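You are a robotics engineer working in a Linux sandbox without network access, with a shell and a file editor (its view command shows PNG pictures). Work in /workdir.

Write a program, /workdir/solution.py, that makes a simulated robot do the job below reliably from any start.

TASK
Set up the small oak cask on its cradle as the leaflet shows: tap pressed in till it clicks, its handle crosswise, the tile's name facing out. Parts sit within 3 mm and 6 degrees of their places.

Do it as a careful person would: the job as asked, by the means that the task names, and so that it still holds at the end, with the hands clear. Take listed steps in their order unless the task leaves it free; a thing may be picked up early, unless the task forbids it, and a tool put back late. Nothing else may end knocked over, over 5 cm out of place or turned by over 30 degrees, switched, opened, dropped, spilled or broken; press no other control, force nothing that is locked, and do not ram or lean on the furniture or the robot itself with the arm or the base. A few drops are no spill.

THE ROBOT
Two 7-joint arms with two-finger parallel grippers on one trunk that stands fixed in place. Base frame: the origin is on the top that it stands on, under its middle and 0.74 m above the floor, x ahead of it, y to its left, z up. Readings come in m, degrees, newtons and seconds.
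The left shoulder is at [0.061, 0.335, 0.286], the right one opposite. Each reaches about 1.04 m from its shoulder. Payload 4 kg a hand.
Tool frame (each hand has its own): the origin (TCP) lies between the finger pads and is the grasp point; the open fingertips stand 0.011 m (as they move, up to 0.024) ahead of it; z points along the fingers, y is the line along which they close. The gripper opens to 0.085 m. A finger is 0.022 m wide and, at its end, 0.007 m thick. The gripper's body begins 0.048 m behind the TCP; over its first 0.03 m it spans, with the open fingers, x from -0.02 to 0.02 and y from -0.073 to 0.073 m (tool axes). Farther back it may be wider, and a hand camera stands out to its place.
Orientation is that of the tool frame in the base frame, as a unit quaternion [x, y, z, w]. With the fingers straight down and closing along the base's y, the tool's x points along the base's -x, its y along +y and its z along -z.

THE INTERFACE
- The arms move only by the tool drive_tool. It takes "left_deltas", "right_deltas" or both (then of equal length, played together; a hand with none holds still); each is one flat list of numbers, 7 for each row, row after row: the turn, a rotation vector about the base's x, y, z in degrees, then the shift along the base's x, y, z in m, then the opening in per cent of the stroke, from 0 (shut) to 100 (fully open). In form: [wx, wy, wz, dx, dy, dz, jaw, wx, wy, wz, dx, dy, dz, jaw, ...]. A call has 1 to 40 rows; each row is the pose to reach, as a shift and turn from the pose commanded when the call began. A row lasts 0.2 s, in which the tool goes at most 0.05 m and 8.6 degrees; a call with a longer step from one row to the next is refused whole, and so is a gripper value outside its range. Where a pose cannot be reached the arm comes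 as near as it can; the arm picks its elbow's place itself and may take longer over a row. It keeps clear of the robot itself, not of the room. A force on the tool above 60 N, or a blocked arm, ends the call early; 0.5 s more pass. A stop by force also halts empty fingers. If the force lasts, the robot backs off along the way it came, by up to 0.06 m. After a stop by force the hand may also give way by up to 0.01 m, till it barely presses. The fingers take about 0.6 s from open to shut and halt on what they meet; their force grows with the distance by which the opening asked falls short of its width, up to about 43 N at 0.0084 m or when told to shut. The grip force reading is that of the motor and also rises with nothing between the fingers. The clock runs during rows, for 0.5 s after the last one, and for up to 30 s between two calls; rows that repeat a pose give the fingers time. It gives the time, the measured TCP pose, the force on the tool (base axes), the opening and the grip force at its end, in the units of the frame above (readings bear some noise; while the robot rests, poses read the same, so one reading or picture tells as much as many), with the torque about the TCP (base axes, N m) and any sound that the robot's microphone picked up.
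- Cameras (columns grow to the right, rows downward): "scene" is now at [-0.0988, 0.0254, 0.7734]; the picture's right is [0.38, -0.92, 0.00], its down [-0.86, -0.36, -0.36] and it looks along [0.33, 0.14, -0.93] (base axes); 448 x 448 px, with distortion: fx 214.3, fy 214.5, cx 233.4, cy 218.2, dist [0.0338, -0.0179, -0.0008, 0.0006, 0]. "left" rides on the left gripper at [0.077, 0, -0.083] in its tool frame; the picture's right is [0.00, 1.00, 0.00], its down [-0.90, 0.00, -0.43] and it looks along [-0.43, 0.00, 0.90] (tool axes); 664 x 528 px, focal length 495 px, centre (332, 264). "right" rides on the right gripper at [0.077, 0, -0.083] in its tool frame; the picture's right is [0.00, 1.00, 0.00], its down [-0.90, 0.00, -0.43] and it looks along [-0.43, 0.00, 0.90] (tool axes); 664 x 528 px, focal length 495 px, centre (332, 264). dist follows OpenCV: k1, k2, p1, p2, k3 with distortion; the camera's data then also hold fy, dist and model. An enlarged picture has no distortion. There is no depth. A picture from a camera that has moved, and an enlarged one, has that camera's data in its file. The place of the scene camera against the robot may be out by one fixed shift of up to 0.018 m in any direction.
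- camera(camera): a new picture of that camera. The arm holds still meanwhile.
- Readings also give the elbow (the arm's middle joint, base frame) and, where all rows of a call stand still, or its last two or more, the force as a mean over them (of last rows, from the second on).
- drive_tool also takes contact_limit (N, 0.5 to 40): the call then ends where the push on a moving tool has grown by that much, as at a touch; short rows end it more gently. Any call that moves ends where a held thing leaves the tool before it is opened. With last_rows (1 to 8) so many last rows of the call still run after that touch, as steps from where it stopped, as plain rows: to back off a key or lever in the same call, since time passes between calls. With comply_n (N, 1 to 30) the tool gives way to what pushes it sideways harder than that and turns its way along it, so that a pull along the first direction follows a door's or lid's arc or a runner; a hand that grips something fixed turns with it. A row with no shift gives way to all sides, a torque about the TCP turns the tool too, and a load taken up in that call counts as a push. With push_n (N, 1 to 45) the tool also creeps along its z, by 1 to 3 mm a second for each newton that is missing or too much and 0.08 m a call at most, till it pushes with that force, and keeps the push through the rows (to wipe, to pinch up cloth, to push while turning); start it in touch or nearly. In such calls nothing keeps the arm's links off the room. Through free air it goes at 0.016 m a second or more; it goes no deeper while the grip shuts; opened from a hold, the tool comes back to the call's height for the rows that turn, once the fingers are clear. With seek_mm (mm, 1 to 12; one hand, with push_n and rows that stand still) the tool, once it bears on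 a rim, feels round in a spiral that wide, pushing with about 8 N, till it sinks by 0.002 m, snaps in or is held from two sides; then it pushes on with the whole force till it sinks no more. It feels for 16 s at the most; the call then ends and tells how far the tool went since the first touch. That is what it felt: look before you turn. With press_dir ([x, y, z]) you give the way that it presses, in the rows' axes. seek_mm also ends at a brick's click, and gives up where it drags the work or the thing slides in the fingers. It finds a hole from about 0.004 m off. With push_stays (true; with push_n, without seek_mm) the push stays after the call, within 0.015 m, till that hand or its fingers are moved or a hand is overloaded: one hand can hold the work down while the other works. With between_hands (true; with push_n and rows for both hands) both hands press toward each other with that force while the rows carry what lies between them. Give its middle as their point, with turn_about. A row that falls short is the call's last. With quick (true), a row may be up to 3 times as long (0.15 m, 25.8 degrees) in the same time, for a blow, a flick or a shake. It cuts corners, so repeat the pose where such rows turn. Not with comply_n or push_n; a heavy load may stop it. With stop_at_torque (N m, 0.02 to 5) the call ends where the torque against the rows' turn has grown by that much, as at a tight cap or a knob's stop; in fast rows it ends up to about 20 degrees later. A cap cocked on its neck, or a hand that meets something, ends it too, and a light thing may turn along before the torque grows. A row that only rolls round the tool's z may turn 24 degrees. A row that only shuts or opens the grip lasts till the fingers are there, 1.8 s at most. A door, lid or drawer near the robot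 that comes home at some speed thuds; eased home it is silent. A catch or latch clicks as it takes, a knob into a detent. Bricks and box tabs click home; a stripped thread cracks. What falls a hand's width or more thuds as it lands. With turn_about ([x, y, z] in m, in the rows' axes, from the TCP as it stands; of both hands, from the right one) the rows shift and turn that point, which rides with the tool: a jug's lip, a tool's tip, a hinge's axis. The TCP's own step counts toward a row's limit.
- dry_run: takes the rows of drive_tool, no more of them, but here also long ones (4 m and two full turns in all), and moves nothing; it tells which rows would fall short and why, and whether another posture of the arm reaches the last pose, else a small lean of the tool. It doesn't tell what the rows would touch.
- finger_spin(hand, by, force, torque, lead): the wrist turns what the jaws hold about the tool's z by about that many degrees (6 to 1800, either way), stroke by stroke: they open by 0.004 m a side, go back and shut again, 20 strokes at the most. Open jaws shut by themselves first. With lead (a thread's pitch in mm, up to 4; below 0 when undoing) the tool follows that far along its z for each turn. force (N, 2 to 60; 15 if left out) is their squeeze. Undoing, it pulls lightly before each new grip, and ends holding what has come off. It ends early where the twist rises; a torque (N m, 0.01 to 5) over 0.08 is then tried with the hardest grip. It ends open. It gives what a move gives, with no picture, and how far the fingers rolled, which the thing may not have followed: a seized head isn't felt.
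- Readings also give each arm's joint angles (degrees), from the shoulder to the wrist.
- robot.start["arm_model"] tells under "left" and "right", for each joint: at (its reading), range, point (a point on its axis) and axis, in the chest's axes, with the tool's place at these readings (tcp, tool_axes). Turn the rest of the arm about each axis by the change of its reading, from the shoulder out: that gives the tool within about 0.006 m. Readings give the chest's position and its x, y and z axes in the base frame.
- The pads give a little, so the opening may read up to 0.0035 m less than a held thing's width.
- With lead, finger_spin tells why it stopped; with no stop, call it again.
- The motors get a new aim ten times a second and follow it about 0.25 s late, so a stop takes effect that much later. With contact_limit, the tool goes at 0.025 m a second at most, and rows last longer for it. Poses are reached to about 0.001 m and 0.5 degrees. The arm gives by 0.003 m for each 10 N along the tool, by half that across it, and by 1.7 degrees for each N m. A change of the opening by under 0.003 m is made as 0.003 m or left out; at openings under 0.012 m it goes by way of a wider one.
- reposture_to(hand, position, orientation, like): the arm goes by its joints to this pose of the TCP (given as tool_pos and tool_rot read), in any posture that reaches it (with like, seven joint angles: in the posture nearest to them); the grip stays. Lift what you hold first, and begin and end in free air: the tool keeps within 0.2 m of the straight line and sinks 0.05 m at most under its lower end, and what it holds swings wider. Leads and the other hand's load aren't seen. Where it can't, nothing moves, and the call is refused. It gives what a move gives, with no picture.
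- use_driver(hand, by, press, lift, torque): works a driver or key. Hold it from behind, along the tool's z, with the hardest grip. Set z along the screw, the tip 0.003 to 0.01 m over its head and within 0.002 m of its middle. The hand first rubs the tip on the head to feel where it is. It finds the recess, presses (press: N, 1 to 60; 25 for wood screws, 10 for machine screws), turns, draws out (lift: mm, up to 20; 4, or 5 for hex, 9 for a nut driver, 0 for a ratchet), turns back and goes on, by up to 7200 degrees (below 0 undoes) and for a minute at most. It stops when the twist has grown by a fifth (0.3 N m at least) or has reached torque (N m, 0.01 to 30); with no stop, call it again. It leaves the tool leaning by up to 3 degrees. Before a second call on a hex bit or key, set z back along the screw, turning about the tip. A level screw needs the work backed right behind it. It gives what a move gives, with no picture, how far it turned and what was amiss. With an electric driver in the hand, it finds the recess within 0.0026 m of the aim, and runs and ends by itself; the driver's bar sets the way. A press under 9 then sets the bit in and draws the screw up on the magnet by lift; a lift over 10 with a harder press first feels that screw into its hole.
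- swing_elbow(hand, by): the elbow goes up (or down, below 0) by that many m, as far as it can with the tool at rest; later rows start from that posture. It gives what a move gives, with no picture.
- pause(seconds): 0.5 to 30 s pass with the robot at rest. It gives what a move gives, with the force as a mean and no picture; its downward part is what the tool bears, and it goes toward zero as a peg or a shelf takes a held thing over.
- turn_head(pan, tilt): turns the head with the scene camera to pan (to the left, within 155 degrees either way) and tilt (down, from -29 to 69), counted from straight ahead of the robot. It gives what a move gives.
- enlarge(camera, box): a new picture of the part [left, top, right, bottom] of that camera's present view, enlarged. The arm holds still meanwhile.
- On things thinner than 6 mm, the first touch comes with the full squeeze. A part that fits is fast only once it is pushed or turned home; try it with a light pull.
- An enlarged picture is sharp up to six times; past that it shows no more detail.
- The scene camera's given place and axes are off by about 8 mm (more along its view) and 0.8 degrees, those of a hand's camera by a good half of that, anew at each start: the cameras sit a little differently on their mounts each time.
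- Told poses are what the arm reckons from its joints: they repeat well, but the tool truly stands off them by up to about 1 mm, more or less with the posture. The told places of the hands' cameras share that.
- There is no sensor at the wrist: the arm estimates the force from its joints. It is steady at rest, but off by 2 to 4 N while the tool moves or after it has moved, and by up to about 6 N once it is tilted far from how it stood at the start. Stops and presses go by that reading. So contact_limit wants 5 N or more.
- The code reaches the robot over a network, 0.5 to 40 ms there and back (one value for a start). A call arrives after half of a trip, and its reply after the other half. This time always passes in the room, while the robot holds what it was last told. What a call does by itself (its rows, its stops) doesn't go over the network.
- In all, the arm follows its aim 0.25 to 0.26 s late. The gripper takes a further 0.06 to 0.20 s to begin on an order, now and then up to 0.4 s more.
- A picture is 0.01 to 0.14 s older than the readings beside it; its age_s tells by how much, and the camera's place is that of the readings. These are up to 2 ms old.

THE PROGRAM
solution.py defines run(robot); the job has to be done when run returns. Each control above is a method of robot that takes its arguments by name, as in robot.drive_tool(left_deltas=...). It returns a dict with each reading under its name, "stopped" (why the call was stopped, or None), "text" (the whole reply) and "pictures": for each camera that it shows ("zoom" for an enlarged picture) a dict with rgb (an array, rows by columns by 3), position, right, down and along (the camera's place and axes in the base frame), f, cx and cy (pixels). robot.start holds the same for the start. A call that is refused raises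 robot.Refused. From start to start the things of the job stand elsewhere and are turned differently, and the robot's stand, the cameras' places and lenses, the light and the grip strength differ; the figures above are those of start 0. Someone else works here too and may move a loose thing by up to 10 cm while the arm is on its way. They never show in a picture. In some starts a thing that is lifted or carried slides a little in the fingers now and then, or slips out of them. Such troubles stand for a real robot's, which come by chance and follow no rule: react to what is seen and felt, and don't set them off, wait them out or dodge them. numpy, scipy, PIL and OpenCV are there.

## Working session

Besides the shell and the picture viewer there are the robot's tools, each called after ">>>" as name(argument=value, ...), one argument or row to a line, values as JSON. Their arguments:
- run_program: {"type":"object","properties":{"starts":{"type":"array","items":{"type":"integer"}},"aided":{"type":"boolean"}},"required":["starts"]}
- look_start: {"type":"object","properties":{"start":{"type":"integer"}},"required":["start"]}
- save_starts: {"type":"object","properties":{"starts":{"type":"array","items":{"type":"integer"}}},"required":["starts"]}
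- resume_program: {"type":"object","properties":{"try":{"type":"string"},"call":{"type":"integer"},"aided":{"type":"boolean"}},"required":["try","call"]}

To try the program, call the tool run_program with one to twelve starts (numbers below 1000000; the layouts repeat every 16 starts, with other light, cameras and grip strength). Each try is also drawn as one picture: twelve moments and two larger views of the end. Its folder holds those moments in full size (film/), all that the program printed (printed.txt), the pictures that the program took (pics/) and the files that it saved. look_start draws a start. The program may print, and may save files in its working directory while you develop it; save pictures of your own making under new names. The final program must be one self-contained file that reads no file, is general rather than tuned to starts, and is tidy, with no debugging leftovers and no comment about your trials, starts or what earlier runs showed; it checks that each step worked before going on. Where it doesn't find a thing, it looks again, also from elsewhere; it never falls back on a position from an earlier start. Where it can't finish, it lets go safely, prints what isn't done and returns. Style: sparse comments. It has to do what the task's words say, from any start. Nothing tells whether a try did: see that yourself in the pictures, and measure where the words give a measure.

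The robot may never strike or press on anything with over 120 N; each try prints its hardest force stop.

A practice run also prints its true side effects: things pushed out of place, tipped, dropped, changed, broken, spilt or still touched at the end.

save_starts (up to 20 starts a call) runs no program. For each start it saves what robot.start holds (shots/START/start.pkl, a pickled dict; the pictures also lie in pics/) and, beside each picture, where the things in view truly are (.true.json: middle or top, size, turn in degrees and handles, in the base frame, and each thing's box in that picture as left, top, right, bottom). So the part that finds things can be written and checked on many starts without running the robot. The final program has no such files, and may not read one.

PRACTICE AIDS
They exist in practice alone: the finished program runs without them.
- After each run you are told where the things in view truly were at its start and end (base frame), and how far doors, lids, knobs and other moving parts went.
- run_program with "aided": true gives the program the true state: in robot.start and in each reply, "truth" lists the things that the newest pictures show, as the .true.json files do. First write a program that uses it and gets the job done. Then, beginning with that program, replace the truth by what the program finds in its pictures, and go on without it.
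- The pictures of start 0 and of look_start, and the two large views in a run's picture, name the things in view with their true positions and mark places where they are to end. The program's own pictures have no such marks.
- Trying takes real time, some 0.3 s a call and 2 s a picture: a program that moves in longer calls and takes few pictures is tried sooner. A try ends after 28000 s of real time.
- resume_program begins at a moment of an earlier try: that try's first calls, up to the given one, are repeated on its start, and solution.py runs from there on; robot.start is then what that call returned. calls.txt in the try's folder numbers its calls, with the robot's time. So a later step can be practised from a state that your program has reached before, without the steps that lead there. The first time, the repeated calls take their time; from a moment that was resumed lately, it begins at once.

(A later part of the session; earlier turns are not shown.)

```bash
cd /workdir && cat src/50_bench.py src/60_job.py
```

```text
# ---------------------------------------------------------------- what is on the bench

STANDING = (3, 3, 0.05, 0.05, 0.05, 2)
SEATED = (0.7, 0.7, 0.4, 1.5, 1.5, 1.5)
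LOOSE = (1.5, 1.5, 2, 3, 3, 3)
BLUE, BROWN, PALE = (-2, -0.35), (0.12, 1.2), (-0.7, 0.6)
UPRIGHT = np.eye(4)
UNSEEN = shift(0, 0, -1)


class Part(Body):
    """A thing of the job: it lies on the bench in one of its rest poses, sits in a seat of its parent, or is held."""

    def __init__(self, name, shape, warmth, rests=(UPRIGHT,), parent=None, seat=UNSEEN):
        super().__init__(shape, seat, SEATED if parent else STANDING, parent)
        self.name, self.warmth, self.rests = name, warmth, rests

    @property
    def held(self):
        return isinstance(self.parent, Hand)

    def sit(self, parent, seat, sigma):
        now = inv(parent.place) @ self.place
        self.expect(parent, seat, sigma)
        self.T = now

    def come_loose(self):
        self.expect(None, self.place, LOOSE)

    def stand(self, T):
        """Takes T, put square on the bench, as its pose."""
        rest = min(self.rests, key=lambda rest: apart(pose(rest[:3, :3]), pose(T[:3, :3]))[1])
        self.expect(None, flat(T[0, 3], T[1, 3], yaw_of(T @ inv(rest))) @ rest, STANDING)


def fixtures(start):
    """The camera pole's foot and the arms' columns."""
    s = Shape(20)
    s.lathe([(47, 0), (47, 30), (38, 31), (38, 80)])
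    s.box((-100, 75), (-30, 30), (78, 96), at=turn(EZ, start.get('head pan, tilt', [0])[0]))
    s.lathe([(30, 96), (22, 400)], at=shift(-0.02, 0, 0))
    for y in (0.33, -0.33):
        s.lathe([(48, 0), (48, 200), (62, 230), (62, 340)], at=shift(0.06, y, 0))
    return Body(s.finish(), np.eye(4))


class Bench:
    """The hands, the parts, and what the cameras have shown of them."""

    def __init__(self, robot):
        self.readings = dict(robot.start, sounds=[])
        self.left, self.right = Hand(robot, 'left', self.readings), Hand(robot, 'right', self.readings)
        self.fixtures = fixtures(robot.start)
        self.cradle = Part('cradle', cradle_shape(), BROWN, turned(UPRIGHT, 5, 90))
        self.cask = Part('cask', cask_shape(), BROWN, turned(shift(0, 0, 0.074), 8, 176))
        self.cup = Part('cup', cup_shape(), (0.55, 2))
        self.tile_holder = Part('tile holder', holder_shape(150), BLUE, turned(UPRIGHT, 6, 180, 90))
        self.tap_holder = Part('tap holder', holder_shape(210), BLUE, turned(UPRIGHT, 5, 180, 90))
        self.tile = Part('tile', tile_shape(), PALE, parent=self.tile_holder, seat=shift(-0.03, 0, 0.014))
        self.peg = Part('vent peg', peg_shape(), BROWN, parent=self.tile_holder, seat=shift(0.045, 0, 0.013))
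        self.tap = Part('tap', tap_shape(), PALE, parent=self.tap_holder,
                        seat=flat(-0.0345, 0, 180, 0.0365) @ turn(EY, 2))
        self.handle = Part('handle', handle_shape(), BROWN, parent=self.tap_holder, seat=shift(0.02, 0, 0.01))
        self.bung = Part('bung', bung_shape(), PALE, parent=self.tap_holder, seat=shift(0.075, 0, 0.014))
        self.parts = [self.cradle, self.cask, self.cup, self.tile_holder, self.tap_holder,
                      self.tile, self.tap, self.handle, self.bung, self.peg]

    def clearance(self, points, without=(), weights=1):
        """The least distance of these points from the bench and what is on it, up to 0.03 m."""
        room = np.minimum(points[:, 2], 0.03)
        for body in (self.fixtures, *self.parts):
            local = carry(inv(body.place), points)
            near = ((local > body.shape.low - 0.03) & (local < body.shape.high + 0.03)).all(1)
            if body not in without and near.any():
                room[near] = np.minimum(room[near], -body.shape.depth(local[near]) * MM)
        return (room * weights).min()

    def room_for(self, tool, width, without=()):
        points, weights = hull(width)
        return self.clearance(carry(tool, points), without, weights)

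    def room_along(self, way, width, without=()):
        return min(self.room_for(T, width, without) for T in interpolate(way, 0.012, 6))

    def in_sight(self, tool, point, without=()):
        eye = (tool @ CAMERA)[:3, 3]
        return not any(part.shape.hides(*carry(inv(part.place), [eye]), carry(inv(part.place), [point]))[0]
                       for part in self.parts if part not in without)

    def study(self, view, *wanted):
        """Fits these parts, and what they sit on, to a picture; gives each one's agreement with it."""
        parts = list(dict.fromkeys(link for part in wanted for link in part.chain))
        shown = []
        for part in parts:
            before = part.T
            if part is part.chain[0]:
                part.prior = before
            follow = follow_slide if part.parent is view.hand else follow_sag if part.held else lock_on
            if follow(view, part, self.parts) > 0.4:
                shown.append(part)
            else:
                part.T = before
        fit([(view, part) for part in shown], [*parts, view.slack], self.parts, (3, 2, 2))
        view.hand.bias = inv(view.hand.told) @ view.tool
        return {part: agreement(view, part, self.parts) for part in parts}

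    def see(self, hand, *wanted, on=None):
        """Takes a picture in which these parts have to show about where they are expected, and what they go on."""
        scores = self.study(hand.look(), *filter(None, (on, *wanted)))
        if on and max(scores[link] for link in on.chain) < 0.42:
            raise Missing(on)
        for part in wanted:
            if scores[part] < 0.42:
                raise Missing(part)

    def discover(self, view, part, centre, radius):
        score, T = search(view, part, part.rests, centre, radius)
        if score > 0.68:
            part.stand(T)
        return score > 0.68

    def survey(self, hand, wanted, viewpoints):
        """Finds each wanted part about the middle of its area, and with the same pictures the camera's mount."""
        views, missing = [], dict(wanted)
        for viewpoint in viewpoints:
            hand.travel([gaze(*viewpoint)])
            views.append(hand.look())
            if len(views) == 1:
                seat_camera(views[0])
            missing = {part: area for part, area in missing.items() if not self.discover(views[-1], part, *area)}
            if not missing and len(views) > 2:
                break
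        else:
            raise Trouble(f'found no {" or ".join(part.name for part in missing)}')
        pairs = [(view, part) for view in views for part in wanted]
        fit(pairs, [*wanted, *(view.slack for view in views)], self.parts, (8, 5))
        pairs = [pair for pair in pairs if agreement(*pair, self.parts) > 0.5] + [(view, view.fingers) for view in views]
        fit(pairs, [hand.mount, *wanted, *(view.slack for view in views)], self.parts, (4, 3, 2, 2))
        for part in wanted:
            self.face_round(part, views)

    def face_round(self, holder, views):
        """Turns a holder end for end where the parts in it then agree better with the pictures."""
        def score(T):
            holder.stand(T)
            return sum(agreement(view, part, self.parts) for view in views for part in self.parts if part.parent is holder)

        holder.stand(max((holder.T, holder.T @ turn(EZ, 180)), key=score))

    def viewpoints(self, hand, target, distance, sides, slants):
        """Those poses looking at target that the arm can take in free air."""
        poses = [gaze(target, distance, side, slant) for slant in slants for side in sides]
        return [T for T in poses if hand.arm.follow([T])[1] > -5 and self.room_for(T, 0.085) > 0.025]


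# ---------------------------------------------------------------- how each part is held and where it goes

def grip(side, lean, tip, width):
    """The tool's pose on a part, from where its fingertips are (mm)."""
    return back(hover(side, lean, np.array(tip) * MM), fingertip(width * MM))


@dataclass
class Grip:
    """The tool's pose on a part; the jaws open by spare beyond its width, and let go of it short of its seat."""
    hold: np.ndarray
    width: float
    cost: float
    spare: float = 0.02
    short: float = 0.0

    @property
    def opening(self):
        return min(self.width + self.spare, 0.085)

    @property
    def release(self):
        return self.opening - self.spare / 3


def grips(sides, leans, tip, width):
    return [Grip(grip(side, lean, tip, width), width * MM, abs(lean - leans[0]) / 4) for side in sides for lean in leans]


@dataclass
class Fitting:
    """A part goes into seat on its support, from depth (m) along out, and is pressed at butt (mm) with force (N)."""
    part: Part
    hand: Hand
    grips: list
    support: Part
    seat: np.ndarray
    depth: float
    turns: tuple = (0,)
    butt: tuple = (0, 0, 0)
    force: float = 0
    out: tuple = (0, 0, 1)
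    steady: bool = False
    clicks: bool = False
    grip: Grip = None
    source: np.ndarray = None

    def goal(self, height=0.0):
        return self.support.place @ self.seat @ shift(height * np.array(self.out))

    @property
    def proud(self):
        return (inv(self.goal()) @ self.part.place)[:3, 3] @ self.out

    def way_in(self, option, goal):
        """The tool's poses from above the seat till the part is pressed home."""
        end = above(goal, option.short) @ option.hold
        entry = goal @ shift((self.depth + 0.025) * np.array(self.out)) @ option.hold
        return [entry, end, back(end, 0.04), goal @ self.thumb(option.hold)]

    def thumb(self, hold):
        """The pose on the part of shut fingers that press on its butt, turned as they are in hold."""
        corner = 0.007 * np.clip(-5 * hold[:3, 0] @ self.out, -1, 1) * hold[:3, 0]
        return back(pose(hold[:3, :3], np.array(self.butt) * MM - corner), fingertip(0))


ROUND = tuple(range(0, 360, 30))
LEANS = (0, -15, 15, -30, 30)
SADDLE = shift(0, 0, 0.1183)
SADDLED = (0.4, 3, 0.3, 0.3, 2, 0.3)
RIM = shift(0, -0.072, 0.05)
SAG = RIM @ turn(EX, -11.7) @ shift(0, 0.074, -0.049)
HOLD_DOWN = 44
NUDGES = ((0, 0), (0, 0), (2, 0), (-2, 0), (0, 1.2), (0, -1.2), (4, 0), (-4, 0))


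def rim_grip(slew):
    """The tool's pose on the cask with the top of the blind end's rim between the pads, slew degrees off its axis."""
    a = np.radians(slew)
    tip = np.array([-slew ** 2 / 270, -71.9 - 6.3 * np.sin(a) + 4.7 * np.cos(a), 49.3]) * MM
    ahead = np.array([-np.sin(a), np.cos(a), 0])
    return back(frame(ahead, np.cross(ahead, EZ), tip), fingertip(0.01))


def tile_grips():
    return [Grip(grip(side, lean, (way * lean / 3, 0, 18), 8.2), 0.0082, abs(lean) / 4)
            for side, way in ((0, -1), (180, 1)) for lean in LEANS]


def tap_grips():
    on_block = grips((180,), (20, 15, 25, 10, 30), (0, 0, -7), 23.8) + grips((0,), (-30, -35, -40, -45), (3, 0, -6), 23.8)
    on_shank = [Grip(turn(EX, roll) @ grip(180, lean, (26 + 0.3 * lean, 0, abs(roll) / 3 - 9), 19), 0.0195, 10 + abs(roll) / 2, 0.01)
                for roll in (-15, -11, -7, 7, 11, 15) for lean in (10, 15, 20)]
    return on_block + on_shank


def handle_grips():
    on_faces = [Grip(grip(side, lean, (0, 0, 30), 10), 0.01, 15 + abs(lean) / 4, 0.0055, 0.01)
                for side in (90, 270) for lean in range(-25, 26, 5)]
    return grips((0, 180), (*LEANS, -10, 10), (0, 0, 23), 38) + on_faces


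# ---------------------------------------------------------------- the job

class Job(Bench):
    def __init__(self, robot):
        super().__init__(robot)
        self.home = {self.left: hover(30, 0, (0.36, 0.64, 0.3)), self.right: hover(30, 0, (0.4, -0.25, 0.3))}
        self.held_down = False
        self.fittings = {job.part: job for job in (
            Fitting(self.tile, self.right, tile_grips(), self.cradle, flat(0.088, 0, 90, 0.014), 0.01),
            Fitting(self.cup, self.right, grips(ROUND, LEANS[:3], (0, 0, 10), 55.5),
                    self.cradle, shift(0, 0.1163, 0.012), 0.004, ROUND),
            Fitting(self.tap, self.left, tap_grips(), self.cask, flat(0, 0.1165, -90, -0.0265), 0.018,
                    butt=(-13, 0, -3), force=52, out=(-1, 0, 0), steady=True, clicks=True),
            Fitting(self.handle, self.left, handle_grips(), self.tap, shift(0, 0, -0.0063), 0.0177,
                    (0, 180), (0, 0, 44), 16, steady=True),
            Fitting(self.bung, self.left, grips(ROUND, LEANS, (0, 0, 20), 27.2),
                    self.cask, shift(0, 0, 0.046), 0.016, ROUND, (0, 0, 34), 28),
            Fitting(self.peg, self.right, grips(ROUND, LEANS, (0, 0, 22), 12.7),
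                    self.bung, shift(0, 0, 0.016), 0.018, ROUND, (0, 0, 40), 16))}

    def other(self, hand):
        return self.right if hand is self.left else self.left

    def park(self, hand):
        if hand is self.right:
            self.let_up()
        if apart(hand.place, self.home[hand])[0] > 0.02:
            hand.travel([self.home[hand]])

    def look_round(self):
        def over(x, y):
            return np.array([x, y, 0])

        self.survey(self.left, {self.tap_holder: (over(0.28, 0.52), 0.26)},
                    [(over(0.27, 0.49), 0.52, 0), (over(0.27, 0.47), 0.44, -70, 15), (over(0.27, 0.47), 0.36, 70, 20),
                     (over(0.33, 0.68), 0.5, 40), (over(0.35, 0.33), 0.5, -40)])
        self.park(self.left)
        self.survey(self.right, {self.cradle: (over(0.3, 0.17), 0.2), self.cask: (over(0.11, 0.16), 0.16),
                                 self.cup: (over(0.3, -0.08), 0.25), self.tile_holder: (over(0.16, -0.1), 0.22)},
                    [(over(0.24, 0.17), 0.52, 90), (over(0.25, -0.03), 0.54, 30), (over(0.25, 0.12), 0.42, -10, 20),
                     (over(0.25, -0.15), 0.5, 90), (over(0.36, 0.05), 0.55, 0)])

    # ------------------------------------------------------------ small parts

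    def plan(self, job):
        """Picks the grip and the turn in the seat that leave most room for gripper, camera and arm; gives the path."""
        part, rooms, plans = job.part, {}, []

        def room(tool, opening):
            key = np.round(tool, 4).tobytes()
            if key not in rooms:
                rooms[key] = min(self.room_for(tool, opening, (part,)) / MM, 14)
                rooms[key] -= 10 * (not self.in_sight(back(tool, 0.03), carry(tool, 0.01 * EZ), (part,)))
            return rooms[key]

        for option in job.grips:
            for yaw in job.turns:
                goal = job.goal() @ turn(EZ, yaw)
                start, end = part.place @ option.hold, above(goal, option.short) @ option.hold
                least = min(room(start, option.opening), room(end, option.release))
                if least > 0:
                    path = [back(start, 0.05), start, above(start, 0.1), above(between(start, end, 0.5), 0.08),
                            *job.way_in(option, goal)]
                    worth = job.hand.arm.follow(path)[1]
                    plans.append((least + 2 * min(least, 4) + worth - option.cost - apart(start, end)[1] / 30, option, yaw, path))
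        score, job.grip, yaw, path = max(plans, key=itemgetter(0), default=(-100, None, 0, None))
        if score < -50:
            raise Trouble(f'no room to take the {part.name}')
        job.seat = job.seat @ turn(EZ, yaw)
        return path

    def take(self, job):
        part, hand = job.part, job.hand
        hand.travel(self.plan(job))
        self.see(hand, part)
        hand.move(back(part.place @ job.grip.hold, 0.035), opening=job.grip.opening)
        hand.move(part.place @ job.grip.hold, step=0.006)
        self.see(hand, part)
        hand.open(0)
        if abs(hand.width - job.grip.width) > 0.003:
            hand.open(job.grip.opening)
            raise Trouble(f'missed the {part.name}')
        job.source, T = part.place, inv(hand.place) @ part.place
        centred = shift(0, -carry(T, job.grip.hold[:3, 3])[1], 0) @ T
        part.expect(hand, centred, HELD)
        hand.move(above(hand.place, 0.025), step=0.006)

    def carry_to(self, hand, part, goal):
        """Carries the held part to goal over the lowest way that is clear."""
        end = goal @ inv(part.T)
        load = carry(part.T, part.shape.edges(EX + EY + EZ)[0])
        for height in np.arange(max(hand.place[2, 3], end[2, 3]) + 0.01, 0.4, 0.02):
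            way = [above(T, height - T[2, 3]) for T in (hand.place, end)]
            if all(min(self.room_for(T, hand.width, (part,)), self.clearance(carry(T, load), (part,))) > 0.018
                   for T in interpolate(way, 0.025, 10)):
                break
        hand.move(*way, end, step=0.025, swing=5)

    def try_in(self, job, nudge):
        """One gentle try at the seat, off the aim by nudge (mm along and across the camera's line of sight)."""
        part, hand = job.part, job.hand

        def tool_at(height, aside=(0, 0, 0)):
            return shift(aside) @ job.goal(height) @ inv(part.T)

        hand.move(tool_at(job.depth + 0.007), step=0.008)
        self.see(hand, part, on=job.support)
        out = job.goal()[:3, :3] @ job.out
        across = unit(np.cross(out, hand.place[:3, 0] + hand.place[:3, 2] / 2))
        aside = (nudge[0] * np.cross(across, out) + nudge[1] * across) * MM
        hand.move(tool_at(job.depth + 0.002, aside), step=0.003)
        hand.zero()
        hand.reach(tool_at(max(job.depth - 0.007, -0.001), aside), step=0.002)
        if job.proud < job.depth - 0.002 and job.depth > 0.007 and hand.load @ out < 9:
            hand.reach(tool_at(job.grip.short - 0.001, aside / 2), step=0.003)
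        return job.proud < job.grip.short + 0.4 * (job.depth - job.grip.short)

    def set_in(self, job):
        part, hand = job.part, job.hand
        self.carry_to(hand, part, job.goal(job.depth + 0.03))
        self.see(hand, part, on=job.support)
        try:
            if not any(self.try_in(job, nudge) for nudge in NUDGES):
                raise Trouble(f'the {part.name} did not go in')
        except Trouble:
            if hand.width > job.grip.width / 2:
                hand.reach(job.goal(job.depth + 0.03) @ inv(part.T), step=0.008)
            raise
        part.sit(job.support, job.seat, LOOSE)
        part.T = above(part.T, -job.grip.short)
        hand.open(job.grip.release)
        hand.move(back(hand.place, 0.04), step=0.012)
        self.see(hand, part)

    def press_home(self, job):
        """Presses the part in with shut fingers; one that clicks, till it does."""
        hand, heard = job.hand, len(self.readings['sounds'])
        out = job.goal()[:3, :3] @ job.out
        thumb = job.goal(max(job.proud, 0)) @ job.thumb(job.grip.hold)
        lifted = shift(0.007 * out) @ thumb
        hand.move(back(lifted, 0.03), step=0.012, opening=0)
        hand.move(lifted, step=0.008)
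        hand.zero()
        hand.reach(thumb, step=0.003)

        def press(force):
            backing = {self.right: HOLD_DOWN * EZ - job.clicks * np.clip(force - 12, 0, 26) * out}
            bear({hand: force * out, **(backing if job.steady else {})})

        def clicked():
            return any('snap' in sound or 'click' in sound for sound in self.readings['sounds'][heard:])

        for force in np.arange(10, job.force + 1, 6):
            press(force)
            if clicked():
                break
        for _ in range(4):
            press(0)
            if hand.load @ out < 5:
                break
        hand.reach(lifted, back(lifted, 0.03), step=0.008)
        hand.open(job.grip.opening)
        if job.clicks:
            if not clicked():
                raise Trouble(f'the {job.part.name} did not click')
            job.part.expect(job.support, job.seat, SEATED)
            job.clicks = job.force = 0
        self.see(hand, job.part)

    def fit_part(self, part):
        job, in_hand = self.fittings[part], part.held
        if not job.steady:
            self.park(self.other(job.hand))
        if part.parent is not job.support:
            if not in_hand:
                self.take(job)
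            if job.steady:
                self.hold_down()
            if in_hand:
                job.hand.travel([above(T, 0.03) for T in job.way_in(job.grip, job.goal())])
            self.set_in(job)
        if job.force:
            if job.steady:
                self.hold_down()
            self.press_home(job)
        self.confirm(job)

    def confirm(self, job):
        distance, degrees = apart(job.part.T, job.seat)
        if distance > 0.003 or degrees > 5:
            job.part.come_loose()
            raise Trouble(f'the {job.part.name} does not sit right')
        job.part.sit(job.support, job.seat, SEATED)

    def read_tile(self):
        """Finds out which face of the tile bears the name."""
        tile = self.tile
        for _ in range(2):
            facing = yaw_of(tile.place) - 90
            sides = facing + np.array([0, 25, -25, 50, -50])
            for viewpoint in self.viewpoints(self.right, carry(tile.place, 0.024 * EZ), 0.24, sides, (40, 30))[:1]:
                self.right.travel([viewpoint])
                view = self.right.look()
                if self.study(view, tile)[tile] < 0.42:
                    raise Missing(tile)
                if printed(view, tile):
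                    return
            tile.expect(tile.parent, tile.T @ turn(EZ, 180), SEATED)
        raise Trouble('saw no name on the tile')
```

```bash
cd /workdir && cat src/65_cask.py src/70_run.py; cat dev/hook.py dev/e14.py dev/build.py dev/lg.py
```

```text
    # ------------------------------------------------------------ the cask

    def plan_cask(self):
        """Picks how far the fingers on the rim are slewed to the front; gives their pose on the cask and the path."""
        cask, seat, plans = self.cask.place, self.cradle.T @ SADDLE, []

        def room(*way):
            return min(self.room_along(way, 0.024) / MM, 8)

        for slew in range(10, 56, 5):
            hold = rim_grip(slew)
            start, end = cask @ hold, seat @ inv(SAG) @ hold
            least, near = max(((room(T, start), T) for T in (cask @ shift(x, -0.024, 0) @ hold for x in (0, 0.008, -0.008))),
                              key=itemgetter(0))
            least = min(least, self.room_for(end, 0.01, (self.cask,)) / MM)
            for swing, out in ((0, 0), (8, 0.01), (0, -0.01), (20, 0.03)) if least > 0 else ():
                via = pose((turn(EZ, swing) @ near)[:3, :3], near[:3, 3] + [out, 0, 0.075])
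                path = [above(seat @ hold, 0.125), via, near, start,
                        above(start, 0.03), above(cask @ inv(SAG) @ hold, 0.1), above(end, 0.05), end]
                worth = self.right.arm.follow(path)[1]
                if worth > -50 and (clear := min(least, room(*path[:3]))) > 0:
                    plans.append((2 * clear + min(worth, 5) - abs(slew - 30) / 4, hold, path))
        if not plans:
            raise Trouble('no room to take the cask')
        return max(plans, key=itemgetter(0))[1:]

    def take_cask(self):
        """Pinches the top of the rim at the blind end, since the belly is too wide for the jaws."""
        hand, cask = self.right, self.cask
        hold, path = self.plan_cask()
        hand.open(0.024)
        hand.travel(path)
        self.left.travel([gaze(carry(self.cradle.T, (0, 0.04, 0.11)), 0.34, 65, 45)])
        hand.move(path[1])
        self.see(hand, cask)
        hand.move(cask.place @ hold @ inv(path[3]) @ path[2], step=0.02)
        self.see(hand, cask)
        try:
            hand.move(cask.place @ hold, step=0.004, contact_limit=10)
            self.see(hand, cask)
            hand.open(0)
            if abs(hand.width - 0.01) > 0.003:
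                raise Trouble('missed the cask')
        except Trouble:
            self.leave_rim()
            raise
        cask.expect(hand, inv(hand.place) @ cask.place @ SAG, (3, 3, 3, 3, 2, 3))

    def leave_rim(self):
        self.right.open(0.024)
        self.right.reach(shift(-0.03 * self.cask.place[:3, 1]) @ self.right.place, step=0.006)

    def carry_cask(self):
        hand, cask, hang = self.right, self.cask, self.cask.T

        def tool_at(height):
            # Levering up a cask that has sunk in the pinch would work it out; the saddles level it instead.
            sunk = max(-np.degrees(untwist(inv(hang) @ cask.T)[3]) - 2, 0)
            return above(self.cradle.T @ SADDLE, height) @ inv(cask.T @ RIM @ turn(EX, sunk) @ inv(RIM))

        level = flat(*cask.place[:2, 3], yaw_of(cask.place), 0.175) @ inv(cask.T)
        hand.move(above(hand.place, 0.03), step=0.005)
        hand.move(level, tool_at(0.056), tool_at(0.035), step=0.015, swing=3)
        self.study(self.left.look(), self.cradle, cask)
        hand.move(tool_at(0.008), step=0.006, swing=2)
        self.study(self.left.look(), self.cradle, cask)
        hand.move(tool_at(0.003), step=0.003)
        hand.reach(tool_at(-0.004), step=0.002)

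    def seat_cask(self):
        cask = self.cask
        if cask.parent is not self.cradle:
            self.take_cask()
            try:
                self.carry_cask()
            except Trouble:
                if self.right.width > 0.005:
                    self.right.reach(above(self.right.place, -0.1), step=0.005, contact_limit=5)
                raise
            finally:
                cask.sit(self.cradle, SADDLE, (1, 3, 2, 2, 3, 2))
                self.leave_rim()
            self.see(self.left, cask)
        error = untwist(inv(SADDLE) @ cask.T)
        if np.abs(error[[0, 2]]).max() > 0.002 or abs(error[1]) > 0.006 or apart(cask.T, SADDLE)[1] > 3.5:
            cask.come_loose()
            raise Trouble('the cask does not sit right')
        cask.sit(self.cradle, SADDLE, SADDLED)

    def hold_down(self):
        """Bears on the cask with open fingers, so that it neither slides nor tips under the other hand."""
        hand, astride = self.right, grip(-90, 10, (0, -32, 51.3), 64)
        if not self.held_down:
            hand.open(0.064)
            hand.travel([back(self.cask.place @ astride, 0.06), self.cask.place @ astride])
            self.see(hand, self.cask)
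            hand.move(above(self.cask.place @ astride, 0.008), step=0.012)
            hand.zero()
            self.held_down = True
            hand.reach(above(self.cask.place @ astride, -0.003), step=0.003)
        for _ in range(8):
            if np.linalg.norm(hand.load - HOLD_DOWN * EZ) < 5:
                return
            bear({hand: HOLD_DOWN * EZ})
        if hand.load[2] < HOLD_DOWN - 10:
            raise Trouble('could not hold the cask down')

    def let_up(self):
        while self.held_down:
            before = self.right.load[2]
            bear({self.right: -5 * EZ})
            self.held_down = 5 < self.right.load[2] < before

    def inspect(self, *parts):
        """Looks at the cradle from the front, where shifts along the cask show best."""
        self.park(self.right)
        self.left.open(0.085)
        self.left.travel([gaze(carry(self.cradle.T, (0, 0.03, 0.1)), 0.33, 10, 42)])
        self.see(self.left, self.cradle, *parts)

    def centre_cask(self):
        """Pushes the cask along its saddles, by the top of a rim, till it lies in their middle."""
        hand = self.left
        for _ in range(4):
            self.inspect(self.cask)
            offset = self.cask.T[1, 3]
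            if abs(offset) < 0.0012:
                return
            end = np.sign(offset)
            touch = self.cradle.T @ SADDLE @ grip(90 * end, 0, (0, 91 * end, 41), 0)
            clear = shift(self.cradle.T[:3, 1] * (offset + 0.005 * end)) @ touch
            hand.open(0)
            hand.travel([above(clear, 0.04), touch])
            self.see(hand, self.cask)
            touch = self.cask.place @ grip(90 * end, 0, (0, 91 * end, 41), 0)
            hand.move(shift(self.cradle.T[:3, 1] * 0.005 * end) @ touch, step=0.01)
            hand.reach(shift(-self.cradle.T[:3, 1] * offset) @ touch, step=0.001)
            hand.move(clear, step=0.003)
        if abs(offset) > 0.003:
            raise Trouble('the cask is off the middle of the cradle')

    # ------------------------------------------------------------ troubles

    def spot(self, view, part, last):
        """Whether the view shows the part where it was, in its seat, or lying about."""
        places = [(part.parent, part.T)]
        if part in self.fittings:
            places.append((self.fittings[part].support, self.fittings[part].seat))
        elif part is self.cask:
            places.append((self.cradle, SADDLE))
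        for parent, T in places:
            part.expect(parent, T, LOOSE if parent else STANDING)
            if self.study(view, part)[part] > 0.65:
                return True
        part.expect(*places[0], LOOSE if places[0][0] else STANDING)
        return self.discover(view, part, last, 0.16) and self.study(view, part)[part] > 0.65

    def find_again(self, part):
        """Looks from several sides for a part, and for what it sits on."""
        last = part.place[:3, 3] * [1, 1, 0]
        hand = self.left if last[1] > 0.3 else self.right
        for viewpoint in self.viewpoints(hand, last, 0.42, (0, 70, -70), (0, 20)):
            hand.travel([viewpoint])
            view = hand.look()
            if all(self.spot(view, link, last) for link in part.chain):
                return self.park(hand)
        raise Trouble(f'lost the {part.name}')

    def recover(self, trouble):
        """Takes the hands out of the way, and looks for whatever has been moved or dropped."""
        lost = trouble.part if isinstance(trouble, Missing) and not trouble.part.held else None
        for part, job in self.fittings.items():
            if part.held and job.hand.width < job.grip.width / 2:
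                part.come_loose()
                lost = part
        if apart(self.cask.T, SADDLE)[0] > 0.006 and self.cask.parent is self.cradle:
            lost = self.cask
        self.park(self.left)
        self.park(self.right)
        if lost:
            self.find_again(lost)

    def insist(self, step, *arguments):
        for _ in range(4):
            try:
                return step(*arguments)
            except Trouble as trouble:
                print(f'Trying again: {trouble}.')
                self.recover(trouble)
        return step(*arguments)

    def put_back(self, job):
        part, hand = job.part, job.hand
        hand.travel([above(job.source, 0.04) @ inv(part.T)])
        self.study(hand.look(), part)
        hand.reach(job.source @ inv(part.T), step=0.004, contact_limit=8)
        hand.open(job.grip.release)
        hand.reach(back(hand.place, 0.04), step=0.012)

    def withdraw(self):
        """Puts whatever is held back where it came from, and takes the hands away."""
        for job in self.fittings.values():
            if job.part.held and job.hand.width > job.grip.width / 2:
                with suppress(Trouble):
                    self.park(self.other(job.hand))
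                    self.put_back(job)
        for hand in (self.left, self.right):
            with suppress(Trouble):
                self.park(hand)

    def check_all(self):
        for part, job in self.fittings.items():
            if part.parent is not job.support:
                self.fit_part(part)
        self.centre_cask()
        self.see(self.left, *self.fittings)
        for job in self.fittings.values():
            self.confirm(job)


def run(robot):
    job = Job(robot)
    steps = [('finding the parts', job.look_round),
             ('finding the name on the tile', job.read_tile),
             ('the tile', job.fit_part, job.tile),
             ('the cup', job.fit_part, job.cup),
             ('the cask', job.seat_cask),
             ('the tap', job.fit_part, job.tap),
             ('the handle', job.fit_part, job.handle),
             ('centring the cask', job.centre_cask),
             ('the bung', job.fit_part, job.bung),
             ('the vent peg', job.fit_part, job.peg),
             ('the last check', job.check_all)]
    try:
        while steps:
            job.insist(*steps[0][1:])
            del steps[0]
        print('The cask is set up.')
    except (Trouble, robot.Refused) as trouble:
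        print(f'Gave up, since {trouble}. Not done: {", ".join(name for name, *_ in steps)}.')
    job.withdraw()


import pickle
np.set_printoptions(precision=2,suppress=True,linewidth=200)
TRUTH={}
_call=Hand.call
_n=[0]
def vec(T):
    v=untwist(T); return np.r_[v[:3]*1e3,np.degrees(v[3:])]
_log=open('log.txt','w')
_print=print
def log(*a):
    _print(*a,file=_log,flush=True)
def print(*a,**k):
    log('PRINT',*a); _print(*a)
def _logged(self,control,**a):
    try: r=_call(self,control,**a)
    except self.robot.Refused as e:
        log('REFUSED',control,self.name,e); raise
    for t in r.get('truth') or []: TRUTH[t['name']]=t
    _n[0]+=1
    if control in('camera','enlarge'):
        p=dict(next(iter(r['pictures'].values()))); p.update(hand=self.name,width=self.width,told=self.told,truth=dict(TRUTH),joints=self.read('joint angles'))
        p['rgb']=cv2.imencode('.png',p['rgb'])[1]
        pickle.dump(p,open(f'p{_n[0]:03d}.pkl','wb'))
    else:
        extra=[l for l in r['text'].split('\n') if not l.startswith(('time','left_','right_','chest','head pan','left joints','right joints','stopped'))]
        both=len([k for k in a if 'deltas' in k])>1
        log(f'  {_n[0]}',control[:5],self.name[0],np.round(self.told[:3,3]*1e3,1),*([np.round(np.array(r['right_tool_pos'])*1e3,1)] if both else []),'F',r['left_ft_force'],r['right_ft_force'],'w',round(self.width*1e3,1),'g',r.get(self.name+'_finger_force'),'J',np.round(self.read('joint angles')).astype(int),('STOP '+r['stopped'][:150]) if r['stopped'] else '',' | '.join(extra)[:300])
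    return r
Hand.call=_logged
def _state(j):
    return {p.name:dict(T=p.T,prior=p.prior,sigma=p.sigma,parent=p.parent and p.parent.name) for p in j.parts}
_study=Bench.study
def _seen(self,v,*w):
    old={p:p.place for p in self.parts}; before=_state(self); bias=v.hand.bias
    s=_study(self,v,*w)
    log(f'{_n[0]} see',v.hand.name[0],'slack',vec(v.slack.T))
    for p,a in s.items():
        log(f'      {p.name} {a:.2f} moved',vec(inv(old[p])@p.place),('inhand '+str(vec(p.T)[:3])) if isinstance(p.parent,Hand) else ('seat '+str(vec(inv(p.prior)@p.T))) if p.parent else '')
    im=v.rgb[...,::-1].copy()
    for b in s:
        P,uv,n=v.outline(b,self.parts)
        if len(uv)==0: continue
        off,cl=v.edges_near(uv,n,3)
        for q,o,c in zip(uv,off,cl):
            cv2.circle(im,tuple(np.round(q*16).astype(int)),14,(0,255,0) if abs(o)<0.7 and c>0.1 else (0,255,255) if abs(o)<1.3 and c>.1 else (0,0,255),-1,cv2.LINE_AA,4)
    cv2.imwrite(f'v{_n[0]:03d}.jpg',im)
    pickle.dump(dict(mount=v.hand.mount.T,slack=v.slack.T,before=before,after=_state(self),wanted=[p.name for p in w],told={h.name:(h.told,h.bias) for h in (self.left,self.right)}),open(f's{_n[0]:03d}.pkl','wb'))
    return s
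Bench.study=_seen
def _wrap(name):
    f=getattr(Job,name)
    def g(self,*a,**k):
        what=a[0] if a else None
        tag=getattr(getattr(what,'part',what),'name','')
        log('==',name,tag,_n[0])
        if name in('fit_part','seat_cask','centre_cask','set_in','recover'): checkpoint(self,f'{_n[0]:03d}')
        try: r=f(self,*a,**k)
        except Trouble as e:
            log('!! TROUBLE in',name,e); raise
        if name=='plan':
            h=what.grip.hold; log('   plan: side',yaw_of(r[1]).round(),yaw_of(r[5]).round(),'lean',angle(h[:3,2],-EZ).round(),'roll',np.degrees(np.arcsin(h[2,1])).round())
        if name=='plan_cask': log('   slew',round(angle(r[0][:3,2],EY)))
        return r
    setattr(Job,name,g)
for _name in ('plan','plan_cask','take','set_in','press_home','fit_part','take_cask','seat_cask','hold_down','centre_cask','inspect','find_again','recover','read_tile','carry_cask','check_all','put_back'):
    if hasattr(Job,_name): _wrap(_name)

def checkpoint(j,tag):
    st=dict(n=_n[0],readings={k:v for k,v in j.readings.items() if k not in('pictures',)},parts=_state(j),held=j.held_down,
      extra={p.name:(f.source,f.clicks,f.force) for p,f in j.fittings.items()},fittings={p.name:(f.seat,f.grip and vars(f.grip)) for p,f in j.fittings.items()},
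      hands={h.name:dict(mount=h.mount.T,bias=h.bias,tare=h.tare,jaw=h.jaw) for h in (j.left,j.right)})
    pickle.dump(st,open(f'c{tag}.pkl','wb'))
def restore(robot,path=None):
    if path is None:
        import glob
        def near(f):
            r=pickle.load(open(f,'rb'))['readings']
            return sum(np.abs(np.subtract(r[k],robot.start[k])).sum() for k in ('left_joint angles','right_joint angles'))+abs(r['time']-robot.start['time'])/10
        path=min(sorted(glob.glob('/workdir/runs/0[2-9]*/c[0-9]*.pkl')),key=near); print('restoring',path[14:],round(near(path),1))
    st=pickle.load(open(path,'rb'))
    class R:
        def __getattr__(s,k): return getattr(robot,k)
    r=R(); r.start={**st['readings'],**robot.start}
    j=Job(r); _n[0]=st['n']; by={p.name:p for p in (*j.parts,j.left,j.right)}; j.held_down=st['held']
    for p in j.parts:
        d=st['parts'][p.name]
        for k in('T','prior','sigma'): setattr(p,k,d[k])
        p.parent=d['parent'] and by[d['parent']]
    for p,f in j.fittings.items():
        f.seat,g=st['fittings'][p.name]; f.grip=g and Grip(**g)
        if 'extra' in st: f.source,f.clicks,f.force=st['extra'][p.name]
    for h in (j.left,j.right):
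        d=st['hands'][h.name]; h.mount.T=d['mount']; h.bias=d['bias']; h.tare=d['tare']; h.jaw=d['jaw']
        if h.name+'_aim' in st['readings']: j.readings[h.name+'_aim']=st['readings'][h.name+'_aim']
    return j

def run(robot):
    j=restore(robot)
    try: j.seat_cask()
    except Trouble as e: print(e); j.left.look()
import sys,glob
parts=sorted(glob.glob('src/*.py'))+sys.argv[1:]
open('solution.py','w').write(''.join(open(f).read() for f in parts))
compile(open('solution.py').read(),'solution.py','exec')
import sys,re
run=sys.argv[1]; a=int(sys.argv[2]) if len(sys.argv)>2 else 0; b=int(sys.argv[3]) if len(sys.argv)>3 else 9999
flags=sys.argv[4] if len(sys.argv)>4 else ''
n=0
for l in open(f'runs/{run}/log.txt'):
    m=re.match(r'\s*(\d+) (drive|repos|see|pause)',l)
    if m: n=int(m.group(1))
    if not a<=n<=b: continue
    if 'J' not in flags: l=re.sub(r'J \[[^]]*\]','',l)
    if 'c' not in flags and re.match(r'\s+(cradle|t\w+ holder) ',l): continue
    l=re.sub(r'(?<=\d)\.(?=[ \]])','',l); l=re.sub(r'\[ +','[',l); l=re.sub(r' +',' ',l).replace(', ',' ')
    l=re.sub(r'(\d\.\d)\d(?=[ \]])',lambda m:m.group(0) if l[m.end():].startswith(' moved') else m.group(1),l)
    if 's' not in flags: l=re.sub(r' slack.*','',l)
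    print(l.rstrip()[:200])
```

```bash
cd /workdir && python3 dev/lg.py 028_start57 55 140 | cut -c1-190; ls runs/028_start57 | head -80
```

```text
55 see r
 cup 0.93 moved [-0.4 -1 -0.2 -0.5 0.4 0.2 ] seat [-0.1 0.1 0.7 -0.2 0.2 -0 ]
== seat_cask 55
== take_cask 55
== plan_cask 55
 slew 30
 56 drive r [284.2 234.8 79.2] F [0.5 0.2 1.0] [-1.6 0.1 -0.7] w 24.0 g 0.0
 57 drive r [274.5 210 289 ] F [0.6 0.3 1.0] [-1.5 -0.8 1.7] w 24.0 g 0.0
 58 repos r [292.3 27.9 292.6] F [0.6 0.2 1.1] [3.6 -2.8 1.8] w 24.0 g 0.1
 59 repos l [344.1 285.4 297.6] F [-0.6 0.7 0.2] [3.5 -2.7 1.8] w 85.2 g 0.0
 60 drive r [100.7 42.5 197.8] F [0.0 -0.1 0.1] [4.2 -0.7 0.9] w 24.0 g 0.1
61 see r
 cask 0.70 moved [0.1 0.2 0 -0.0 0.0 -0.2]
 62 drive r [90.4 43.6 123.5] F [0.1 -0.1 0.1] [4.4 -1.5 0.7] w 24.0 g 0.0
63 see r
 cask 0.74 moved [-0.6 0.4 0 -0.0 0 0.3]
 64 drive r [89.3 66.6 123.6] F [0.1 -0.2 0.1] [4.1 -3.0 1.4] w 24.0 g 0.1
65 see r
 cask 0.78 moved [1.0 0.3 0 -0.0 0 -0.3]
 66 drive r [89.7 67.1 123.3] F [0.1 -0.2 0.1] [3.2 -0.9 1.6] w 10.0 g 50.2
== carry_cask 66
 67 drive r [89.9 66.7 152.6] F [0.1 -0.2 0.1] [2.5 -0.8 -4.2] w 8.8 g 50.5
 68 drive r [89.4 60.2 198.1] F [0.1 -0.1 0.1] [3.9 -2.5 -0.9] w 0.0 g 39.4 STOP stopped in row 4 (right hand): the held thing left the tool; the commanded pose is now the measured one
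!! TROUBLE in carry_cask the right hand was stopped on its way
 69 drive r [89.4 60.2 198 ] F [0.1 -0.2 0.2] [4.1 -2.1 0.8] w 24.0 g 0.2
 70 drive r [90.7 30.4 200.3] F [0.2 -0.2 0.1] [2.8 0.0 0.7] w 24.0 g 0.0
!! TROUBLE in seat_cask the right hand was stopped on its way
PRINT Trying again: the right hand was stopped on its way.
== recover 70
 71 repos l [359.9 640.7 300.2] F [1.7 1.0 0.2] [2.8 0.0 0.7] w 85.2 g 0.0
 72 drive r [91.7 30.9 247.4] F [1.7 1.1 0.2] [3.5 -0.9 1.7] w 24.0 g 0.0 right hand out of reach approached as far as the arm can: row 3 (row 3: joint 4 at its end (1 is at the shoulder); s
 73 repos r [399.8 -250.1 299.9] F [1.7 1.1 0.2] [-1.4 1.3 1.7] w 24.0 g 0.0
== find_again cask 73
 74 repos r [45.3 149.4 312.3] F [1.7 1.0 0.2] [1.0 1.5 -1.0] w 24.0 g 0.2
75 see r
75 see r
 cask 0.14 moved [0.3 -0.1 -0.0 0 -0 0.0] seat [0 0 0 0 0 0]
75 see r
 cask 0.23 moved [0.1 0.1 -0 0 -0 0.0] seat [0 0 0 0 0 0]
75 see r
 cask 0.77 moved [-0.1 1.1 0 -0.0 -0 -0.1]
 76 repos r [400.1 -249.8 300.3] F [1.7 1.1 0.3] [0.2 1.1 1.3] w 24.0 g 0.1
== seat_cask 76
== take_cask 76
== plan_cask 76
 slew 35
 77 drive r [400.1 -249.6 300.1] F [1.7 1.1 0.2] [0.1 1.2 1.4] w 24.0 g 0.0
 78 repos r [296.1 28.2 292.3] F [1.8 1.1 0.2] [3.6 0.0 2.3] w 24.0 g 0.2
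 79 repos l [346.4 285.9 298 ] F [1.7 0.9 0.9] [3.7 0.0 2.3] w 85.2 g 0.1
 80 drive r [109.1 20.1 198.4] F [1.6 0.8 0.8] [2.6 0.3 4.2] w 24.0 g 0.0
81 see r
 cask 0.62 moved [-1.4 2.4 0 -0.0 -0 -0.2]
 82 drive r [96.7 23.3 123.4] F [1.6 0.9 0.9] [3.9 -0.5 1.9] w 24.0 g 0.0
83 see r
 cask 0.23 moved [0 0 0 0 0 0]
!! TROUBLE in take_cask the cask is not where it was expected
!! TROUBLE in seat_cask the cask is not where it was expected
PRINT Trying again: the cask is not where it was expected.
== recover cask 83
 84 repos l [359.8 640.1 299.8] F [0.2 -0.7 1.1] [3.9 -0.5 1.9] w 85.2 g 0.1
 85 drive r [96.6 23.4 289.5] F [0.2 -0.7 1.2] [4.2 -2.4 1.5] w 24.0 g 0.0
 86 repos r [400.2 -250.3 299.5] F [0.2 -0.6 1.1] [0.4 2.4 2.0] w 24.0 g 0.0
== find_again cask 86
 87 repos r [45.1 136.9 311.5] F [0.3 -0.7 1.1] [0.0 -0.4 2.0] w 24.0 g 0.1
88 see r
 cask 0.82 moved [1.1 -2.2 0 -0.0 -0 0.2]
 89 repos r [400.2 -250.3 299.8] F [0.3 -0.6 1.0] [-0.6 0.3 2.0] w 24.0 g 0.0
== seat_cask 89
== take_cask 89
== plan_cask 89
 slew 35
 90 drive r [400.2 -250.1 299.8] F [0.3 -0.7 1.1] [-0.5 0.4 2.0] w 24.0 g 0.0
 91 repos r [296.5 28.3 292.8] F [0.3 -0.6 1.1] [4.2 -1.4 1.8] w 24.0 g 0.0
 92 repos l [346.3 286.2 297.9] F [1.9 1.8 -0.2] [4.1 -1.4 1.7] w 85.2 g 0.1
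 93 drive r [100.2 20.6 198.7] F [2.0 1.8 -0.2] [3.5 -1.3 2.5] w 24.0 g 0.0
94 see r
 cask 0.63 moved [-1.4 2.2 0 -0.0 -0 -0.3]
 95 drive r [88.3 23.4 122.9] F [1.9 1.8 -0.2] [3.0 -1.1 2.1] w 24.0 g 0.0
96 see r
 cask 0.21 moved [0 0 0 0 0 0]
!! TROUBLE in take_cask the cask is not where it was expected
!! TROUBLE in seat_cask the cask is not where it was expected
PRINT Trying again: the cask is not where it was expected.
== recover cask 96
 97 repos l [360.1 640.7 299.9] F [0.0 1.3 0.1] [3.0 -1.2 2.0] w 85.2 g 0.1
 98 drive r [89.1 23.6 289.6] F [0.0 1.4 0.3] [3.0 -1.7 1.1] w 24.0 g 0.1
 99 repos r [400.2 -250.2 299.6] F [0.0 1.4 0.4] [0.1 2.1 -0.1] w 24.0 g 0.1
== find_again cask 99
 100 repos r [44.9 136.8 311.7] F [0.0 1.4 0.3] [0.3 -0.2 0.5] w 24.0 g 0.1
101 see r
 cask 0.81 moved [1.6 -2.1 0 -0 -0 0.3]
 102 repos r [400.2 -249.5 299.9] F [0.0 1.4 0.3] [-1.7 -0.6 2.0] w 24.0 g 0.1
== seat_cask 102
== take_cask 102
== plan_cask 102
 slew 35
 103 drive r [400.2 -249.4 299.8] F [0.0 1.4 0.3] [-1.8 -0.6 2.0] w 24.0 g 0.1
 104 repos r [296 27.7 292.4] F [0.0 1.4 0.3] [3.2 -3.0 0.2] w 24.0 g 0.0
 105 repos l [346.9 285.5 297.9] F [1.3 0.7 1.1] [3.2 -3.0 0.3] w 85.2 g 0.1
 106 drive r [100.9 21.4 198.6] F [1.3 0.9 1.1] [4.6 -2.3 3.0] w 24.0 g 0.1
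107 see r
 cask 0.66 moved [-1.2 1.9 0 -0.0 0 -0.3]
 108 drive r [88.7 23.3 123 ] F [1.4 0.8 1.1] [4.1 0.5 1.2] w 24.0 g 0.0
109 see r
 cask 0.23 moved [0 0 0 0 0 0]
!! TROUBLE in take_cask the cask is not where it was expected
!! TROUBLE in seat_cask the cask is not where it was expected
PRINT Trying again: the cask is not where it was expected.
== recover cask 109
 110 repos l [360.2 640 299.7] F [1.2 0.9 0.6] [4.1 0.6 1.2] w 85.2 g 0.0
 111 drive r [89.2 23.9 289.9] F [1.2 0.8 0.6] [3.7 0.1 0.1] w 24.0 g 0.0
 112 repos r [399.7 -249.8 300.1] F [1.2 0.8 0.6] [-0.4 0.6 1.5] w 24.0 g 0.1
== find_again cask 112
 113 repos r [44.6 136.5 312.3] F [1.2 0.8 0.6] [1.1 -0.2 -1.1] w 24.0 g 0.0
114 see r
 cask 0.82 moved [1.3 -1.8 0 -0.0 -0 0.4]
 115 repos r [400.1 -250.2 299.7] F [1.2 0.9 0.6] [-1.5 0.1 1.6] w 24.0 g 0.1
== seat_cask 115
== take_cask 115
== plan_cask 115
 slew 35
 116 drive r [400.1 -250 299.6] F [1.2 0.8 0.6] [-1.6 0.1 1.6] w 24.0 g 0.0
 117 repos r [295.5 28.7 292.7] F [1.2 0.9 0.6] [3.5 -2.2 0.9] w 24.0 g 0.0
 118 repos l [346.4 285.6 297.7] F [0.0 0.9 -0.2] [3.6 -2.2 0.9] w 85.2 g 0.0
 119 drive r [101.7 20.9 198.4] F [0.0 0.9 -0.2] [2.4 0.3 1.6] w 24.0 g 0.0
120 see r
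 cask 0.67 moved [-1.9 2.2 0 -0.0 0 -0.1]
 121 drive r [89.3 22.9 123 ] F [0.0 0.8 -0.2] [4.2 -0.2 0.1] w 24.0 g 0.0
122 see r
 cask 0.23 moved [0 0 0 0 0 0]
!! TROUBLE in take_cask the cask is not where it was expected
!! TROUBLE in seat_cask the cask is not where it was expected
PRINT Gave up since the cask is not where it was expected. Not done: the cask the tap the handle centring the cask the bung the vent peg the last check.
 123 repos l [359.7 640.2 300 ] F [0.2 0.9 1.2] [4.1 -0.2 0.1] w 85.2 g 0.0
 124 drive r [89.6 22.9 289.5] F [0.2 0.9 1.1] [3.6 -1.1 -0.5] w 24.0 g 0.1
 125 repos r [400.1 -250.2 300.7] F [0.2 0.9 1.1] [-0.8 -0.8 2.4] w 24.0 g 0.0
c018.pkl
c027.pkl
c037.pkl
c046.pkl
c055.pkl
c070.pkl
c076.pkl
c083.pkl
c089.pkl
c096.pkl
c102.pkl
c109.pkl
c115.pkl
calls.txt
film
film.png
log.txt
p002.pkl
p004.pkl
p007.pkl
p011.pkl
p013.pkl
p015.pkl
p018.pkl
p022.pkl
p025.pkl
p029.pkl
p031.pkl
p037.pkl
p041.pkl
p044.pkl
p048.pkl
p050.pkl
p055.pkl
p061.pkl
p063.pkl
p065.pkl
p075.pkl
p081.pkl
p083.pkl
p088.pkl
p094.pkl
p096.pkl
p101.pkl
p107.pkl
p109.pkl
p114.pkl
p120.pkl
p122.pkl
pics
printed.txt
s018.pkl
s022.pkl
s025.pkl
s029.pkl
s031.pkl
s037.pkl
s041.pkl
s044.pkl
s048.pkl
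s050.pkl
s055.pkl
s061.pkl
s063.pkl
s065.pkl
s075.pkl
s081.pkl
s083.pkl
s088.pkl
s094.pkl
s096.pkl
s101.pkl
s107.pkl
s109.pkl
s114.pkl
s120.pkl
s122.pkl
solution.py
v018.jpg
v022.jpg
```

```bash
cd /workdir && cat dev/lib.py dev/t22.py dev/ed.py; ls runs | tail -5; ls start0 start0/pics
```

```text
import pickle,glob,json,os,sys,time
exec(''.join(open(f).read() for f in sorted(glob.glob('src/*.py'))))
np.set_printoptions(precision=2,suppress=True,linewidth=200)
NAMES=dict(cradle='cask cradle',cask='small oak cask',tap='wooden tap',handle='tap handle',bung='cask bung',peg='vent peg',tile='name tile',cup='drip cup',tap_holder='tap holder',tile_holder='tile holder')
def truthpose(name,t):
    x,y,z=t['centre']; yaw=t['yaw']
    if name=='cradle': return flat(x,y,yaw-90)@shift(-0.0203,-0.0325,0)
    if name=='cask': return flat(x,y,yaw-180,z)
    if name=='tap': return flat(x,y,yaw+90,0.0365)@shift(-0.0285,0,0)
    if name.endswith('holder'): return flat(x,y,yaw)
    return flat(x,y,yaw,t['foot_top_z'][0])
SH=dict(cradle=cradle_shape(),cask=cask_shape(),tap=tap_shape(),handle=handle_shape(),bung=bung_shape(),peg=peg_shape(),tile=tile_shape(),cup=cup_shape(),tap_holder=holder_shape(210),tile_holder=holder_shape(150))
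def load(run):
    out=[]
    for f in sorted(glob.glob(f'runs/{run}/p[0-9]*.pkl')):
        p=pickle.load(open(f,'rb'))
        if p['rgb'].ndim<3: p['rgb']=cv2.imdecode(p['rgb'],cv2.IMREAD_UNCHANGED)
        out.append(p)
    return out
def draw(view,bodies,sc=1):
    im=cv2.resize(view.rgb,None,fx=sc,fy=sc,interpolation=cv2.INTER_CUBIC)[...,::-1].copy()
    for b in bodies:
        P,uv,n=view.outline(b,[o for o in bodies])
        if len(uv)==0: continue
        off,cl=view.edges_near(uv,n,3)
        for q,o,c in zip(uv,off,cl):
            col=(0,255,0) if abs(o)<0.7 and c>0.1 else (0,255,255) if abs(o)<1.3 and c>.1 else (0,0,255)
            cv2.circle(im,tuple(np.round(((q+0.5)*sc-0.5)*16).astype(int)),16,col,-1,cv2.LINE_AA,4)
    return im
def sheet(ims,cols,out='dev/m.png'):
    H=max(i.shape[0] for i in ims);W=max(i.shape[1] for i in ims); rows=(len(ims)+cols-1)//cols
    g=np.zeros((rows*H,cols*W,3),np.uint8)
    for k,i in enumerate(ims):
        r,c=divmod(k,cols); g[r*H:r*H+i.shape[0],c*W:c*W+i.shape[1]]=i
    cv2.imwrite(out,g)
def vec(T):
    v=untwist(T); return np.r_[v[:3]*1e3,np.degrees(v[3:])]
def reload(run,n,state='before'):
    """Job, view and wanted parts as they were at picture n of a run."""
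    p=pickle.load(open(f'runs/{run}/p{n:03d}.pkl','rb')); s=pickle.load(open(f'runs/{run}/s{n:03d}.pkl','rb'))
    p['rgb']=cv2.imdecode(p['rgb'],cv2.IMREAD_UNCHANGED)
    class R: pass
    r=R(); r.start=pickle.load(open('shots/0/start.pkl','rb')); j=Job(r); by={q.name:q for q in (*j.parts,j.left,j.right)}
    for h in (j.left,j.right):
        T,h.bias=s['told'][h.name]
        j.readings[h.name+'_tool_pos']=T[:3,3]; j.readings[h.name+'_tool_rot']=Rotation.from_matrix(T[:3,:3]).as_quat()
    h=by[p['hand']]; j.readings[h.name+'_grip_width']=p['width']; h.mount.T=s['mount']
    for q in j.parts:
        if q.name not in s[state]: continue
        d=s[state][q.name]
        for k in('T','prior','sigma'): setattr(q,k,d[k])
        q.parent=d['parent'] and by[d['parent']]
    v=View(p,h)
    if state=='after': v.slack.T=s['slack']
    return j,v,[by[w] for w in s['wanted']]
def shots(pattern):
    for f in sorted(glob.glob(f'runs/{pattern}/s[0-9]*.pkl')):
        s=pickle.load(open(f,'rb'))
        if 'before' in s: yield f.split('/')[1],int(f[-7:-4]),s
exec(open('dev/lib.py').read())
import re
for f in sorted(glob.glob(f'runs/{sys.argv[1]}/log.txt')):
    L=open(f).read().split('\n'); run=f.split('/')[1]
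    try: i=[k for k,l in enumerate(L) if l.startswith('   slew')][0]
    except IndexError: continue
    rows=[re.match(r'\s+(\d+) drive r .*F \[.*\] \[(.*)\] w (\S+) g (\S+)',l) for l in L[i:i+45]]; rows=[m for m in rows if m]
    k=[n for n,m in enumerate(rows) if float(m.group(3))<13]
    if len(k)<3: continue
    F=[eval(m.group(2)) for m in rows]; k0=k[0]
    sag=[vec(inv(s['before']['cask']['prior'])@s['after']['cask']['T']).round(1) for r,n,s in shots(run) if s['after']['cask']['parent']=='right']
    print(run,int(run.split('start')[1])%16,L[i].strip(),'g',rows[k0].group(4),'w',[rows[n].group(3) for n in k[:4]],'dFz %.1f'%(F[k0+1][2]-F[k0][2]),'rel %.1f'%(F[k[-1]+1][2]-F[k[2]][2] if k[-1]+1<len(F) else 0),sag[-1][3:] if sag else '')
def sub(path, old, new, count=1):
    s = open(path).read()
    assert s.count(old) >= 1, (path, old)
    assert count != 1 or s.count(old) == 1, ('many', path, old)
    open(path, 'w').write(s.replace(old, new))
028_start63
028_start64
028_start65
028_start71
028_start72
start0:
pics

start0/pics:
000_left.json
000_left.png
000_right.json
000_right.png
000_scene.json
000_scene.png
```

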